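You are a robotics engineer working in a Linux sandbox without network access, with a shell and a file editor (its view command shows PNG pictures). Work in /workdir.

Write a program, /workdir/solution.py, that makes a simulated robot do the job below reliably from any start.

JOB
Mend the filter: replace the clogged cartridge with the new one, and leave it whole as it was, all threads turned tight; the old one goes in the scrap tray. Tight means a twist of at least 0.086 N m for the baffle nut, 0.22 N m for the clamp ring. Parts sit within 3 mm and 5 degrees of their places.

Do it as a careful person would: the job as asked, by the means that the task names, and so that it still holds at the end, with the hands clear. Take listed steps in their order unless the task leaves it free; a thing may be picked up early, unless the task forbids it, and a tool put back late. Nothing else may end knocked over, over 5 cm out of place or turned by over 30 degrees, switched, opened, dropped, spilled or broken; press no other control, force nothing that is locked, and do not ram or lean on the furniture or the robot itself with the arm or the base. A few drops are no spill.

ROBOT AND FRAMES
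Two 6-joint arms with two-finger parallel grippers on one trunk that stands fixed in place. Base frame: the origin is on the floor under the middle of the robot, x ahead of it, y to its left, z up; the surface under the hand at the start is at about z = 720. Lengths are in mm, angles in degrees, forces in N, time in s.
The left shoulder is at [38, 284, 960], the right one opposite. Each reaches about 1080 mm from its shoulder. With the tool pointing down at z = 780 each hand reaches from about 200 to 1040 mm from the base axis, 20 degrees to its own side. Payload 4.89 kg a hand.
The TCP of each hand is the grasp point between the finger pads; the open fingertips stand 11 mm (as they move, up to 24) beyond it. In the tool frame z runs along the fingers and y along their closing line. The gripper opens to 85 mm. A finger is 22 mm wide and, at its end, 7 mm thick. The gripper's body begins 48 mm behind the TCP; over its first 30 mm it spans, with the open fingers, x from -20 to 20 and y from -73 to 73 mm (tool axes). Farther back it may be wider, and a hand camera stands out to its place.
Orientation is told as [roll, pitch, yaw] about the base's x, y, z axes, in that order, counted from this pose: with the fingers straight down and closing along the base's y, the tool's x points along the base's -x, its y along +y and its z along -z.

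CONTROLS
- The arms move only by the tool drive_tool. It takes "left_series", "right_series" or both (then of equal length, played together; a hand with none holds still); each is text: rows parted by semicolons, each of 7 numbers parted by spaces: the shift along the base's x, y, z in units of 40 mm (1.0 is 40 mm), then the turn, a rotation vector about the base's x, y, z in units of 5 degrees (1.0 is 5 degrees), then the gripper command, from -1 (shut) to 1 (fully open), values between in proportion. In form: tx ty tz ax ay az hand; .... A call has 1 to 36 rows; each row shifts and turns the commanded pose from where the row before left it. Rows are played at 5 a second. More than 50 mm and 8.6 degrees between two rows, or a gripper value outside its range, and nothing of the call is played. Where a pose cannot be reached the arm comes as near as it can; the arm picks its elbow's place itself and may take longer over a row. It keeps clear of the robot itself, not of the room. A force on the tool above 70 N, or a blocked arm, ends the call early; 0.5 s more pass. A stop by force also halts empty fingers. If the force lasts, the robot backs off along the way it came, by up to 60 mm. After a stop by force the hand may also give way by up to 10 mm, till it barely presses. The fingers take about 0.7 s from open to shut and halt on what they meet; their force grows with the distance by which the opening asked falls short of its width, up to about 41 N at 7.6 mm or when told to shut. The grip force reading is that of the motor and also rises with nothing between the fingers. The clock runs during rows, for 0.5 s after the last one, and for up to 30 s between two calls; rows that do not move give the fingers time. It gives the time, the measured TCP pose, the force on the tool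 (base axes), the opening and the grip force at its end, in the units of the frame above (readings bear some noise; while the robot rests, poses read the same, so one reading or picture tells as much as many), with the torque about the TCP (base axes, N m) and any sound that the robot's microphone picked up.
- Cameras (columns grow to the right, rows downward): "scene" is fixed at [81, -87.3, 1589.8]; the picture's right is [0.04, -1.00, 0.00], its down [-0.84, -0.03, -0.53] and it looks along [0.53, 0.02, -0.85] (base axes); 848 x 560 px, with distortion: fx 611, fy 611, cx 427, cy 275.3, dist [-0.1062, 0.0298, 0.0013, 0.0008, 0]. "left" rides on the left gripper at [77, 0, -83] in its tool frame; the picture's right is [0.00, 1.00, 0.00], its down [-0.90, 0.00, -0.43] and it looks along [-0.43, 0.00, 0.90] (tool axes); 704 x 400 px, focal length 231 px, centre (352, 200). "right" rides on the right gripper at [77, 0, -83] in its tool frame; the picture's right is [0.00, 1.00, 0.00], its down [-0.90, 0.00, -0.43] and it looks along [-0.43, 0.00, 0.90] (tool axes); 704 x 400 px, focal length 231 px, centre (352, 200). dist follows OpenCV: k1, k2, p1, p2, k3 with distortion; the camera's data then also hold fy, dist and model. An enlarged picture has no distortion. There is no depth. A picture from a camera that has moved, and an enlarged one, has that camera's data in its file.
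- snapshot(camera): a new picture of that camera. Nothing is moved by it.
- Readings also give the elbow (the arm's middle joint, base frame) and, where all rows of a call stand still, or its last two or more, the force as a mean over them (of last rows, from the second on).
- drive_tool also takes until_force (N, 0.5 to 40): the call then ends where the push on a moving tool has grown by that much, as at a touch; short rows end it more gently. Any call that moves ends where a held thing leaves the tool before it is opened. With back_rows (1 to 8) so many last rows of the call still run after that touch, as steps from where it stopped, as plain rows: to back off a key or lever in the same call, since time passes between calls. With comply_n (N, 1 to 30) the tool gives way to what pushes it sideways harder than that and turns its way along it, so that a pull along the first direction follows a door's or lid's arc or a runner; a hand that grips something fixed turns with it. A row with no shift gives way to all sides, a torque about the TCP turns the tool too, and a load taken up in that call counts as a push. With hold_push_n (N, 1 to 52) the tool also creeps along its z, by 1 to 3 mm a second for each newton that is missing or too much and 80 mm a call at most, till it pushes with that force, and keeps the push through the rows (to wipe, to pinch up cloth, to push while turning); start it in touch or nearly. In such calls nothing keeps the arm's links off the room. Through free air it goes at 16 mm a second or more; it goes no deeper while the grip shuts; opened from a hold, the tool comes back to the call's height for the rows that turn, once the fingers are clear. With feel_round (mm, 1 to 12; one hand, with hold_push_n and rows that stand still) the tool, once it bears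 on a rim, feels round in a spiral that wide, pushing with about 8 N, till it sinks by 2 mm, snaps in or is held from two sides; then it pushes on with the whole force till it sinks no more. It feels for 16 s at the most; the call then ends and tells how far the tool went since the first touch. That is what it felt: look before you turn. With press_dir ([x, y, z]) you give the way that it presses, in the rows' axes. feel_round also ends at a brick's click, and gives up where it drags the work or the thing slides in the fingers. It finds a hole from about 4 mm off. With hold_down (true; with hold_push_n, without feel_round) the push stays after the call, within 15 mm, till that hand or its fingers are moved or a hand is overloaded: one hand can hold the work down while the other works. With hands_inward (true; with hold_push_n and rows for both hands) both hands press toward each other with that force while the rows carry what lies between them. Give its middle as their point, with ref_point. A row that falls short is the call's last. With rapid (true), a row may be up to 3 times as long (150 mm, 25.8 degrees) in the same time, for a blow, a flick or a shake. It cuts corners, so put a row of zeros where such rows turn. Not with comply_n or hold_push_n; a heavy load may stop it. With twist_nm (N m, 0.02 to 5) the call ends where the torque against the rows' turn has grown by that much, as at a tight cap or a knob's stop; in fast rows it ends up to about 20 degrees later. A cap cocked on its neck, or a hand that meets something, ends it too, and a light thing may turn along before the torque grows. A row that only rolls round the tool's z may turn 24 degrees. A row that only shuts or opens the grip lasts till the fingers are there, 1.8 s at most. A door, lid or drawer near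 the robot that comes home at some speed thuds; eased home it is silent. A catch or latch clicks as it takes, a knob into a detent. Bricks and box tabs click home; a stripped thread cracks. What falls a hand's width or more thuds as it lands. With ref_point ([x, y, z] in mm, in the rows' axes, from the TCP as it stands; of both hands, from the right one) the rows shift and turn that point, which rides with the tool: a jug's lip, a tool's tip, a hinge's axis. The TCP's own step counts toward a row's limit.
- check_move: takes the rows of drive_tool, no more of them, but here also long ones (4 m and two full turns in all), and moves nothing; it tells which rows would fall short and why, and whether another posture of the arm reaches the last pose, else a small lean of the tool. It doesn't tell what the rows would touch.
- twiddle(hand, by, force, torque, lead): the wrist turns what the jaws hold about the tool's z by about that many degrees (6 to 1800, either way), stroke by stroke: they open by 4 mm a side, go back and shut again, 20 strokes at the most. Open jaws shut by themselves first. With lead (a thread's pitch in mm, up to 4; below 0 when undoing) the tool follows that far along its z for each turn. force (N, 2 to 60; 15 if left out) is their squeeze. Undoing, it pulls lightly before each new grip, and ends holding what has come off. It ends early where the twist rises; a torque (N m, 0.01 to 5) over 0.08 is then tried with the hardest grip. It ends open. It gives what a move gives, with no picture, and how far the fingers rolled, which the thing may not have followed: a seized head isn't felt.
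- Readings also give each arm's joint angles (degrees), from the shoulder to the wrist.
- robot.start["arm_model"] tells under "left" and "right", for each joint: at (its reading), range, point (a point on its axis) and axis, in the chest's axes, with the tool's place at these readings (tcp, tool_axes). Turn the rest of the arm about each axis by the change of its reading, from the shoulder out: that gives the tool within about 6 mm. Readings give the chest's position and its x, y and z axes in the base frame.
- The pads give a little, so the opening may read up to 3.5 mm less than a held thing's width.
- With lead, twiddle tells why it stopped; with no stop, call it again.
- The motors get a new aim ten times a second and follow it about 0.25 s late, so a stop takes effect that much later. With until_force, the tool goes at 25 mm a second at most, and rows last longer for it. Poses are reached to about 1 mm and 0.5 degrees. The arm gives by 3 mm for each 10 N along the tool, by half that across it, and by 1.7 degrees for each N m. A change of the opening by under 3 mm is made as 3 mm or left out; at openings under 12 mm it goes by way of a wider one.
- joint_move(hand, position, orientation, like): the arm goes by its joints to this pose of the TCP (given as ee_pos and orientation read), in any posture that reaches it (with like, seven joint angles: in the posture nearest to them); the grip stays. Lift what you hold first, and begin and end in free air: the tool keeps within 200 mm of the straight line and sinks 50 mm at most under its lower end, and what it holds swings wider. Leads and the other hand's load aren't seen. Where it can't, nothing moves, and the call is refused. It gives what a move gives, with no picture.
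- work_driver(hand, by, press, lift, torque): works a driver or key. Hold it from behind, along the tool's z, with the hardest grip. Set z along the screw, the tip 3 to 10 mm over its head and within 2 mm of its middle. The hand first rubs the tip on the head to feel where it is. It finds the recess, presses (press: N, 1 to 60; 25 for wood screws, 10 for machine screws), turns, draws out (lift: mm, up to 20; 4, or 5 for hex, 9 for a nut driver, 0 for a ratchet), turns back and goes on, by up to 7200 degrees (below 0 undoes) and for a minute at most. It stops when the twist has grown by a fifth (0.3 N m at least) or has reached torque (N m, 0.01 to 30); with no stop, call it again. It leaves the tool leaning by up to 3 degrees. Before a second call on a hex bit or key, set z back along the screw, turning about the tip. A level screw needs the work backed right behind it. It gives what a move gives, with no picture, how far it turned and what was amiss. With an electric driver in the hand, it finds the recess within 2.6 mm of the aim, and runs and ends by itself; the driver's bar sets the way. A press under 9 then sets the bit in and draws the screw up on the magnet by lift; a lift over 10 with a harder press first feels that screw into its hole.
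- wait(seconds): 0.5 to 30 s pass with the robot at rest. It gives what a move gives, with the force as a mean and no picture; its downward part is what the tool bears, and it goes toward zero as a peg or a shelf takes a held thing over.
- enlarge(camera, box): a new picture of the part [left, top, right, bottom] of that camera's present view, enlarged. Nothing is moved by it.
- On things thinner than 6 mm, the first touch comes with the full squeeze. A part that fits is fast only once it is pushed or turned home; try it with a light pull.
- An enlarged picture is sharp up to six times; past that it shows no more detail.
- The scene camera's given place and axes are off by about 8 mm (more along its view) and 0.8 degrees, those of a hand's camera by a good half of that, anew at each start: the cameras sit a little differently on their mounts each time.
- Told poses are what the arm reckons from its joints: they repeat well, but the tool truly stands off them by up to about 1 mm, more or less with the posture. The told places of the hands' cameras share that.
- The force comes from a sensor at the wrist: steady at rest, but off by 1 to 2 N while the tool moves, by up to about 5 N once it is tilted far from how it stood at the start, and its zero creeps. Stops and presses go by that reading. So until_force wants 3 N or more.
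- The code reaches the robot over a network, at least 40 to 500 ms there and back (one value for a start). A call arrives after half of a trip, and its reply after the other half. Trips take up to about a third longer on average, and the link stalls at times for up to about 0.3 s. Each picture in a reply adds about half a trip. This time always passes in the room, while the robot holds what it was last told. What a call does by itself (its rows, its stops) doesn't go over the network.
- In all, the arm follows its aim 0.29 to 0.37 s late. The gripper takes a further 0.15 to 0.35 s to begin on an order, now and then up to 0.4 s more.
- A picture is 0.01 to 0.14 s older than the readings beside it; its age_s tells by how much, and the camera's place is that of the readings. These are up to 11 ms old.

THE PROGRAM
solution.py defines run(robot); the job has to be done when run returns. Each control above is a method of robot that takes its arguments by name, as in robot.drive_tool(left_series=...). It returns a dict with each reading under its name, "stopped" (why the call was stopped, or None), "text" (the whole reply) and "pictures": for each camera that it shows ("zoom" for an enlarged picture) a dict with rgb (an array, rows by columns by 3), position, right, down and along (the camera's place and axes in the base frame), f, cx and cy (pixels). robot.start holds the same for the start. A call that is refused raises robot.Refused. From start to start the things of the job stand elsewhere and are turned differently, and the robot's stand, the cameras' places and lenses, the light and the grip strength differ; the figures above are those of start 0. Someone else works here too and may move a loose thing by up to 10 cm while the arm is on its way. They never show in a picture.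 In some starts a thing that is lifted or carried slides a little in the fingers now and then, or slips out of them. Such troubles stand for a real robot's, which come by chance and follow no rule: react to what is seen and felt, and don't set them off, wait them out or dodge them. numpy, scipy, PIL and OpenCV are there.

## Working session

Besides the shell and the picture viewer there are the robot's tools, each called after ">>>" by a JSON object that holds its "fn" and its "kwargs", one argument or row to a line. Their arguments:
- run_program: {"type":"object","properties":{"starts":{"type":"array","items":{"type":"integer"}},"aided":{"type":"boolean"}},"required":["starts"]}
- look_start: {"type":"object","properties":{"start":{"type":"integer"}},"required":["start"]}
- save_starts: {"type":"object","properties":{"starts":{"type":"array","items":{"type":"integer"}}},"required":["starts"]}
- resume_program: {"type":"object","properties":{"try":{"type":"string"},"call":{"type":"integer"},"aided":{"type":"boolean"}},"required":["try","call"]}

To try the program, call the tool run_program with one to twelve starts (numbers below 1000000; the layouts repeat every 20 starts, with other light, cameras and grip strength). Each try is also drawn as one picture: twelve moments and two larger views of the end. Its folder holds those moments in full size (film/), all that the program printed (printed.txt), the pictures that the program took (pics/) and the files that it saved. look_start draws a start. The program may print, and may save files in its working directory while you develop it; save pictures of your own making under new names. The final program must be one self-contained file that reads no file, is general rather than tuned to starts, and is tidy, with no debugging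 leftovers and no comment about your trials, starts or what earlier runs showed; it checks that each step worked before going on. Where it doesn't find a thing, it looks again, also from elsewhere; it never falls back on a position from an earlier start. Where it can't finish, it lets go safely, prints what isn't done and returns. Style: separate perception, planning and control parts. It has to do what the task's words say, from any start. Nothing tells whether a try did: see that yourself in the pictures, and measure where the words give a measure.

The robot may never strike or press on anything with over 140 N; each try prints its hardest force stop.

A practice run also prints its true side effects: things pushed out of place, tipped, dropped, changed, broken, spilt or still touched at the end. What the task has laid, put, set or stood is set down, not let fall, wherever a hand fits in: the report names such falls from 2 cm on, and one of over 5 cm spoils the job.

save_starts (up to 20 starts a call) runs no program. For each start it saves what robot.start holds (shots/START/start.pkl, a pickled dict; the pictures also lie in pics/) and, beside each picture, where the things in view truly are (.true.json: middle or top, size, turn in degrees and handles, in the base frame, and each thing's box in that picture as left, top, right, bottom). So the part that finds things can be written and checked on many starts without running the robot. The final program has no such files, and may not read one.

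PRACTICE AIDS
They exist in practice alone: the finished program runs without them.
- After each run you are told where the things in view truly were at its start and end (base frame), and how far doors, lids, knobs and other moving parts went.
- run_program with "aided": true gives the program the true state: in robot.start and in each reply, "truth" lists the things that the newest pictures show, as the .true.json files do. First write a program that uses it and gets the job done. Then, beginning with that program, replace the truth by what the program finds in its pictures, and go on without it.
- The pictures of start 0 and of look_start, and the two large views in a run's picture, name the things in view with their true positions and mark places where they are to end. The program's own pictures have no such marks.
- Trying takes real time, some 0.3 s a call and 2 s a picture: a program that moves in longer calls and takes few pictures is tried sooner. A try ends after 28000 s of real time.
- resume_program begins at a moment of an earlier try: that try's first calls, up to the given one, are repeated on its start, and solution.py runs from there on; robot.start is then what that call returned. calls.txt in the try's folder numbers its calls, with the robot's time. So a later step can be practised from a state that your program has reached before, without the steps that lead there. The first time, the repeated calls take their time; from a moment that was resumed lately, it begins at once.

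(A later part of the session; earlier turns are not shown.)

View /workdir/runs/033_start138/film.png

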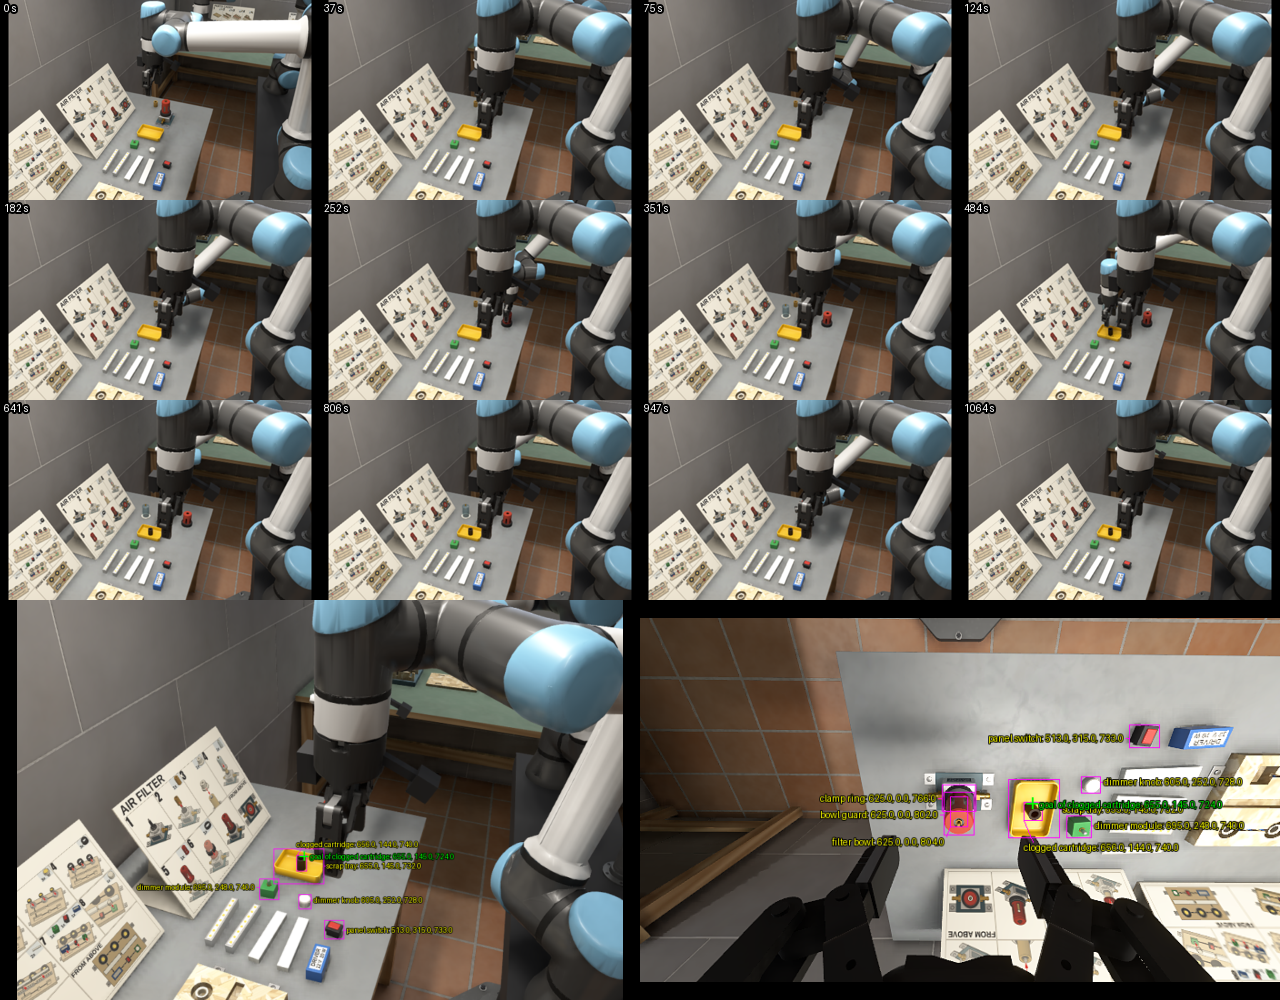

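```bash
cd /workdir && cmp solution.py runs/033_start138/solution.py && echo same; grep -n "left the tool" runs/033_start138/calls.txt | cut -c1-300; wc -l runs/033_start138/calls.txt; sed -n 1,330p solution.py
```

```text
same
588 runs/033_start138/calls.txt
"""Replace the clogged cartridge of an air filter.

The filter is a stack on one upright axis: cartridge, baffle nut, bowl, guard and
clamp ring. One arm takes it apart, swaps the cartridge and builds it up again.

Lengths are in mm and angles in degrees. A tool pose is (x, y, z, roll, pitch, yaw).
"""

from contextlib import suppress
from dataclasses import dataclass, replace
from enum import Enum
from functools import cache, cached_property
from itertools import chain, product

import cv2
import numpy as np
from scipy import ndimage
from scipy.optimize import least_squares
from scipy.spatial.distance import cdist
from scipy.spatial.transform import Rotation

UP = np.array([0.0, 0.0, 1.0])


class Failure(Exception):
    """A step of the job cannot be completed."""


class Mishap(Failure):
    """A step went wrong in a way that another attempt may mend."""


# =============================================================================
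# Geometry
# =============================================================================

def unit(vector):
    return vector / (np.linalg.norm(vector, axis=-1, keepdims=True) + 1e-12)


def heading(yaw):
    return np.array([np.cos(np.radians(yaw)), np.sin(np.radians(yaw)), 0.0])


def azimuth(vector):
    return np.degrees(np.arctan2(vector[1], vector[0]))


def wrapped(angle):
    return (angle + 180.0) % 360.0 - 180.0


def level_distance(a, b):
    return np.linalg.norm(np.asarray(a)[..., :2] - np.asarray(b)[..., :2], axis=-1)


def square_grid(centre, radius, step):
    ticks = step * np.arange(-(radius // step), radius // step + 1)
    x, y = np.meshgrid(ticks, ticks)
    return centre + np.dstack([x, y, np.zeros_like(x)])


def disc_points(centre, radius, step):
    grid = square_grid(centre, radius, step)
    return grid[level_distance(grid, centre) <= radius]


def stacked(points, rises):
    """Each of the points at each of the rises over it."""
    return (points[..., None, :] + np.outer(rises, UP)).reshape(-1, 3)


def thinned(points, spacing):
    """The points in their order, less those that lie within the spacing of an earlier one."""
    kept = []
    for point in points:
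        if all(level_distance(point, other) > spacing for other in kept):
            kept.append(point)
    return kept


def directions(tilts, step):
    """Unit vectors at each of the tilts from upright, all round and a step of degrees apart."""
    return np.array([np.sin(tilt) * heading(yaw) + np.cos(tilt) * UP for tilt in np.radians(tilts)
                     for yaw in np.linspace(0, 360, int(360 * np.sin(tilt) / step) + 2)[1:]])


def tool_pose(point, yaw=0.0, pitch=0.0, roll=0.0):
    return np.array([*point, roll, pitch, yaw], float)


def tool_axes(pose):
    """The tool's x, y and z as columns, in the base frame."""
    return Rotation.from_euler("xyz", pose[3:], degrees=True).as_matrix() * [-1, 1, -1]


def pointing(pose):
    return tool_axes(pose)[:, 2]


def shifted(pose, shift):
    return np.concatenate([pose[:3] + shift, pose[3:]])


def at_height(pose, z):
    return shifted(pose, UP * (z - pose[2]))


def backed_off(pose, distance):
    return shifted(pose, -distance * pointing(pose))


# =============================================================================
# The parts
# =============================================================================

@dataclass(frozen=True, eq=False)
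class Part:
    """A turned part, with heights counted from its foot."""

    name: str
    profile: tuple          # (radius, height) of each rim, from the foot up
    colours: dict           # for each colour, (radius, height) of spots that show it
    seat: float             # its foot above the table in the whole filter
    width: float = 0.0      # what the fingers close on
    hold: float = 0.0       # the TCP above its foot when it is gripped standing
    waists: tuple = ()      # the heights at which it can be gripped when it has fallen over
    shown: tuple = (0, 99)  # the heights between which its outline can be relied on
    contrast: float = 1.0   # how plainly its outline shows when it lies about
    reversible: bool = False

    @property
    def height(self):
        return self.profile[-1][1]

    @property
    def radius(self):
        return max(self.profile)[0]

    @property
    def standoff(self):
        """How far back along the tool from its hold the fingers are well clear of it."""
        return max(self.height - self.hold, 0) + 38

    @property
    def drums(self):
        """(radius, bottom, top) of the cylinders that fill the profile."""
        return [(min(r0, r1), z0, z1)
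                for (r0, z0), (r1, z1) in zip(self.profile, self.profile[1:]) if z1 > z0]

    def girth(self, z, span):
        """Its greatest width within the span of a height."""
        return 2 * max(r for r, bottom, top in self.drums if bottom - span < z < top + span)


NIPPLE = Part("drain nipple", ((4.5, 69), (4.5, 74), (3, 74), (3, 80), (2, 81)),
              {"brass": ((0.5, 81), (1.2, 81))}, seat=44)
BOWL = Part("bowl", ((24.5, 0), (24.5, 3), (19.5, 3), (19.5, 66), *NIPPLE.profile),
            {"pale": ((22, 0), (24.5, 1.5), (22, 3)), "brass": ((4.5, 72), (3, 76), (1, 81))},
            seat=44, width=38.4, hold=55, waists=(42, 60, 22), contrast=0.85)
GUARD = Part("bowl guard", ((24.5, 0), (24.5, 3), (22, 3), (22, 68), (20.3, 71), (8, 71)),
             {"red": ((22, 52), (22, 63), (14, 71))},
             seat=47, width=44, hold=55, waists=(57, 66, 38), shown=(17, 71))
RING = Part("clamp ring", ((29.2, 0), (29, 15), (22, 16), (22, 60)),
            {"dark": ((29.2, 7), (25, 16))}, seat=38, width=58, hold=23, shown=(0, 30))
NUT = Part("baffle nut", ((3.4, 0), (14.5, 0), (14.5, 3), (11, 6), (11, 17), (3.4, 17)),
           {"pale": ((9, 0), (11, 11), (7, 17))}, seat=83, width=21.6, hold=29.5, waists=(2,))
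NEW = Part("new cartridge", ((7.5, 0), (12, 0), (12, 32), (7.5, 32)),
           {"bronze": ((10, 0), (12, 9), (12, 23), (10, 32))},
           seat=51, width=24, hold=31, waists=(16, 3, 29), reversible=True)
OLD = replace(NEW, name="clogged cartridge", colours={"dark": NEW.colours["bronze"]})
STEM = Part("stem", ((5.8, 0), (5.8, 30), (3, 32), (3, 39)), {}, seat=51)
PORT_HEIGHT = 21.0


@dataclass(frozen=True)
class Thread:
    """A threaded part and the way that a hand turns it."""

    part: Part
    lead: float             # mm for each turn
    travel: float           # mm from tight to free
    tight: float            # the least twist that the job asks for, N m
    wanted: float           # the twist aimed at, N m
    felt: float             # the rise in twist that tells that it is down, N m
    pitch: float            # the tool's slant
    standoff: float         # how far back along the tool the fingers are clear of it
    sweep: float            # degrees for each stroke
    speed: float            # degrees a second

    @property
    def gain(self):
        return self.lead * self.sweep / 360

    @property
    def strokes(self):
        return round(self.travel / self.gain)

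    @property
    def opening(self):
        return self.part.width + 14


RING_THREAD = Thread(RING, lead=1.5, travel=4.5, tight=0.22, wanted=0.48, felt=0.3,
                     pitch=-45, standoff=60, sweep=120, speed=30)
NUT_THREAD = Thread(NUT, lead=1.0, travel=6.0, tight=0.086, wanted=0.16, felt=0.085,
                    pitch=0, standoff=30, sweep=300, speed=42)


@dataclass
class Place:
    """Where a part is: the middle of its foot and the way its axis points."""

    foot: np.ndarray
    axis: np.ndarray
    score: float = 0.0

    def at(self, height):
        return self.foot + height * self.axis

    @property
    def tilt(self):
        return np.degrees(np.arccos(np.clip(self.axis[2], -1, 1)))


def lowest_point(part, place):
    slope = np.sin(np.radians(place.tilt))
    return min(place.at(z)[2] - radius * slope for radius, z in part.profile)


@dataclass
class Tray:
    """The scrap tray: its middle on the table and the heading of its long side."""

    middle: np.ndarray
    yaw: float

    LENGTH, WIDTH, RIM, FLOOR = 120.0, 80.0, 25.0, 4.0

    def inside(self, points):
        """How far the points lie within the tray's outer edge, seen from above."""
        offsets = points - self.middle
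        return np.minimum(self.LENGTH / 2 - np.abs(offsets @ heading(self.yaw)),
                          self.WIDTH / 2 - np.abs(offsets @ heading(self.yaw + 90)))


# =============================================================================
# Perception: cameras and pictures
# =============================================================================

@dataclass
class Camera:
    """A pinhole camera; the rows of `axes` are its right, down and along."""

    eye: np.ndarray
    axes: np.ndarray
    focal: np.ndarray
    centre: np.ndarray

    @classmethod
    def told(cls, picture):
        return cls(np.array(picture["position"], float),
                   np.array([picture["right"], picture["down"], picture["along"]], float),
                   np.array([picture["f"], picture.get("fy", picture["f"])], float),
                   np.array([picture["cx"], picture["cy"]], float))

    def corrected(self, error):
        """`error` holds a shift in the base frame, then a shift and a turn in its own axes."""
        turn = Rotation.from_rotvec(error[6:], degrees=True).as_matrix()
        return replace(self, eye=self.eye + error[:3] + error[3:6] @ self.axes,
                       axes=turn @ self.axes)

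    def local(self, points):
        return (points - self.eye) @ self.axes.T

    def project(self, points):
        local = self.local(points)
        return self.centre + self.focal * local[..., :2] / np.maximum(local[..., 2:], 1.0)

    def pixels_per_mm(self, point):
        return self.focal[0] / max(self.local(point)[2], 30.0)


class View:
    """One picture with its camera, free of distortion and colour cast."""

    def __init__(self, picture, camera, white):
        self.camera = camera
        self.rgb = (np.asarray(picture["rgb"]) / white).astype(np.float32)
        if np.any(picture.get("dist", 0)):
            matrix = np.vstack([np.column_stack([np.diag(camera.focal), camera.centre]), UP])
            self.rgb = cv2.undistort(self.rgb, matrix, np.array(picture["dist"], float))

    def shows(self, pixels):
        return np.all((pixels > 1) & (pixels < np.array(self.rgb.shape[1::-1]) - 2), axis=-1)

    def lookup(self, image, pixels):
        """The image's values at the pixels; zero outside the picture."""
        shown = self.shows(pixels)
        index = np.rint(pixels * shown[..., None]).astype(int)
        return image[index[..., 1], index[..., 0]] * shown

    def has_colour(self, colour, points):
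        return self.lookup(self.colours[colour], self.camera.project(points))

    @cached_property
    def colours(self):
        hsv = cv2.cvtColor(cv2.GaussianBlur(self.rgb, (0, 0), 1.0), cv2.COLOR_RGB2HSV)
        hue, saturation, value = cv2.split(hsv)
        value /= np.percentile(value, 65) + 1
        golden = (hue > 29) & (hue < 64) & (saturation > 0.33)
        return {"red": ((hue < 16) | (hue > 335)) & (saturation > 0.25),
                "brass": ndimage.binary_dilation(golden),
                "bronze": ndimage.binary_dilation(golden & (value > 0.34)),
                "yellow": (hue > 37) & (hue < 68) & (saturation > 0.25),
                "pale": (saturation < 0.3) & (value > 0.3),
                "grey": (saturation < 0.22) & (value > 0.3),
                "dark": value < np.where(golden, 0.42, 0.65)}

    @cached_property
    def gradients(self):
        """Slopes of the logarithm of each colour, so that shade does not weaken an edge."""
        image = cv2.GaussianBlur(np.log(self.rgb + 20), (0, 0), 1.0)
        return [cv2.Sobel(image, -1, *order, scale=0.125) for order in ((1, 0), (0, 1))]

    def grain(self, blur):
        """The direction of the edge near each pixel as a doubled angle; zero without one."""
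        gx, gy = self.gradients
        products = np.dstack([(a * b).sum(axis=2) for a, b in ((gx, gx), (gy, gy), (gx, gy))])
        xx, yy, xy = cv2.split(cv2.GaussianBlur(products, (0, 0), blur))
```

```bash
cd /workdir && cut -c1-170 runs/033_start138/calls.txt | sed -n '1,6p;235,345p;580,590p'; ls runs/033_start138/pics | grep png | tr '\n' ' '
```

```text
1 4.8 s drive_tool
2 5.0 s check_move
3 7.7 s drive_tool
4 7.8 s enlarge
5 13.3 s drive_tool
6 13.5 s check_move
235 435.7 s enlarge
236 436.4 s check_move
237 437.8 s drive_tool
238 438.8 s drive_tool
239 439.8 s drive_tool
240 442.1 s drive_tool
241 444.0 s drive_tool
242 445.0 s drive_tool
243 446.4 s drive_tool
244 447.8 s drive_tool
245 447.9 s check_move
246 450.0 s drive_tool
247 450.2 s enlarge
248 450.8 s check_move
249 454.1 s drive_tool
250 454.2 s enlarge
251 454.4 s check_move
252 456.8 s drive_tool
253 457.0 s enlarge
254 457.8 s check_move
255 460.0 s drive_tool
256 460.1 s enlarge
257 462.8 s drive_tool
258 464.4 s drive_tool
259 465.6 s drive_tool
260 465.9 s check_move
261 469.2 s drive_tool
262 469.3 s enlarge
263 469.9 s check_move
264 471.3 s drive_tool
265 473.7 s drive_tool
266 475.6 s drive_tool
267 476.7 s drive_tool
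268 478.1 s drive_tool
269 479.5 s drive_tool
270 479.6 s check_move
271 481.8 s drive_tool
272 481.9 s enlarge
273 482.1 s check_move
274 484.2 s drive_tool
275 484.3 s enlarge
276 484.7 s check_move
277 487.4 s drive_tool
278 487.5 s enlarge
279 488.3 s check_move
280 490.5 s drive_tool
281 490.6 s enlarge
282 493.4 s drive_tool
283 493.5 s enlarge
284 495.4 s drive_tool
285 496.6 s drive_tool
286 496.8 s check_move
287 498.5 s drive_tool
288 499.9 s drive_tool
289 501.7 s drive_tool
290 503.7 s drive_tool
291 503.9 s check_move
292 505.7 s drive_tool
293 505.8 s enlarge
294 506.1 s check_move
295 508.9 s drive_tool
296 509.0 s enlarge
297 509.2 s check_move
298 513.0 s drive_tool
299 513.2 s enlarge
300 515.4 s check_move
301 519.0 s drive_tool
302 521.4 s drive_tool
303 522.8 s drive_tool
304 524.0 s drive_tool
305 526.3 s check_move
306 530.5 s drive_tool
307 530.6 s enlarge
308 533.8 s check_move
309 535.2 s drive_tool
310 537.4 s drive_tool
311 539.2 s drive_tool
312 540.2 s drive_tool
313 541.6 s drive_tool
314 543.1 s drive_tool
315 543.2 s check_move
316 546.2 s drive_tool
317 546.3 s enlarge
318 546.5 s check_move
319 550.3 s drive_tool
320 550.5 s enlarge
321 552.4 s check_move
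322 558.4 s drive_tool
323 560.8 s drive_tool
324 562.2 s drive_tool
325 563.4 s drive_tool
326 563.6 s check_move
327 570.5 s drive_tool
328 570.6 s enlarge
329 571.2 s check_move
330 572.6 s drive_tool
331 574.8 s drive_tool
332 576.6 s drive_tool
333 577.6 s drive_tool
334 579.0 s drive_tool
335 580.4 s drive_tool
336 580.6 s check_move
337 583.2 s drive_tool
338 583.3 s enlarge
339 584.0 s check_move
340 586.4 s drive_tool
341 586.6 s enlarge
342 589.3 s drive_tool
343 589.4 s enlarge
344 591.2 s drive_tool
345 592.4 s drive_tool
580 1055.0 s enlarge
581 1055.4 s check_move
582 1058.2 s drive_tool
583 1058.4 s enlarge
584 1058.6 s check_move
585 1060.6 s drive_tool
586 1060.7 s enlarge
587 1061.2 s check_move
588 1064.1 s drive_tool
000_left.png 000_right.png 000_scene.png 005_zoom.png 014_zoom.png 019_zoom.png 023_zoom.png 028_zoom.png 033_zoom.png 037_zoom.png 042_zoom.png 046_zoom.png 051_zoom.png 054_zoom.png 058_zoom.png 062_zoom.png 144_zoom.png 147_zoom.png 151_zoom.png 162_zoom.png 170_zoom.png 179_zoom.png 182_zoom.png 193_zoom.png 196_zoom.png 199_zoom.png 206_zoom.png 217_zoom.png 220_zoom.png 276_zoom.png 289_zoom.png 292_zoom.png 295_zoom.png 299_zoom.png 305_zoom.png 315_zoom.png 319_zoom.png 322_zoom.png 325_zoom.png 327_zoom.png 337_zoom.png 340_zoom.png 344_zoom.png 352_zoom.png 363_zoom.png 366_zoom.png 375_zoom.png 385_zoom.png 388_zoom.png 390_zoom.png 395_zoom.png 407_zoom.png 410_zoom.png 413_zoom.png 415_zoom.png 420_zoom.png 432_zoom.png 502_zoom.png 505_zoom.png 508_zoom.png 510_zoom.png 515_zoom.png 526_zoom.png 529_zoom.png 532_zoom.png 534_zoom.png 539_zoom.png 552_zoom.png 555_zoom.png 638_zoom.png 641_zoom.png 644_zoom.png 
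```

```bash
cd /workdir && python3 -c "
from PIL import Image, ImageDraw
names='340 344 352 363 366 375 385 388 390 395 407 410'.split()
W,H=400,300
im=Image.new('RGB',(W*4,H*3))
for i,n in enumerate(names):
    p=Image.open(f'runs/033_start138/pics/{n}_zoom.png').convert('RGB'); p.thumbnail((W,H))
    im.paste(p,((i%4)*W,(i//4)*H)); ImageDraw.Draw(im).text(((i%4)*W+4,(i//4)*H+4),n,fill=(255,0,255))
im.save('/tmp/m138.png')
"
```

```text
(no output)
```

View /tmp/m138.png

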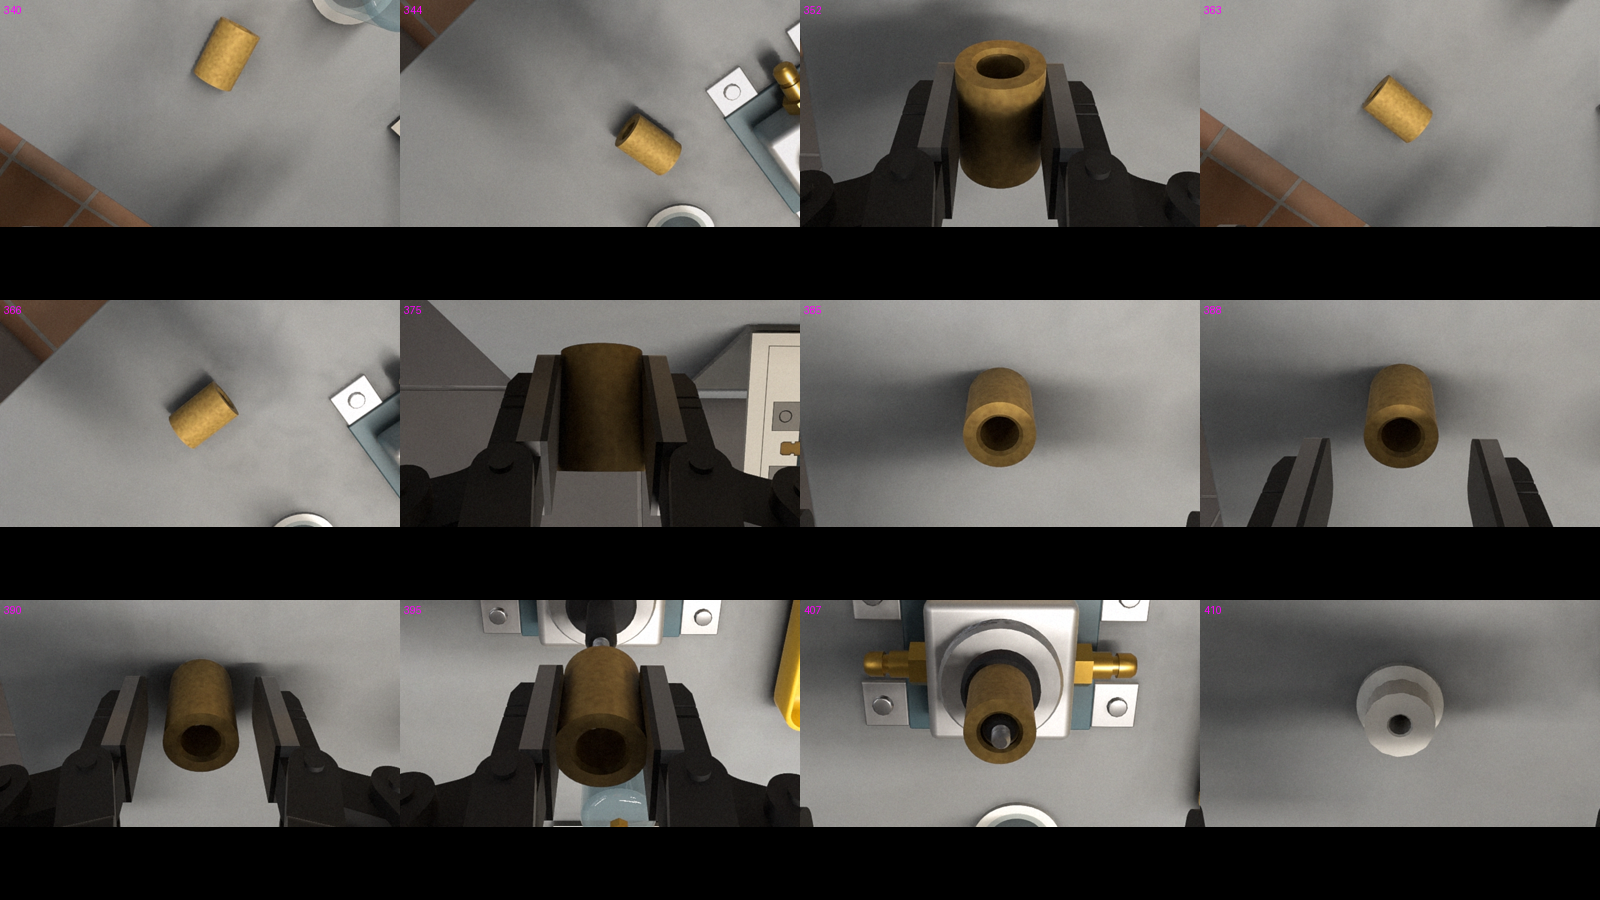

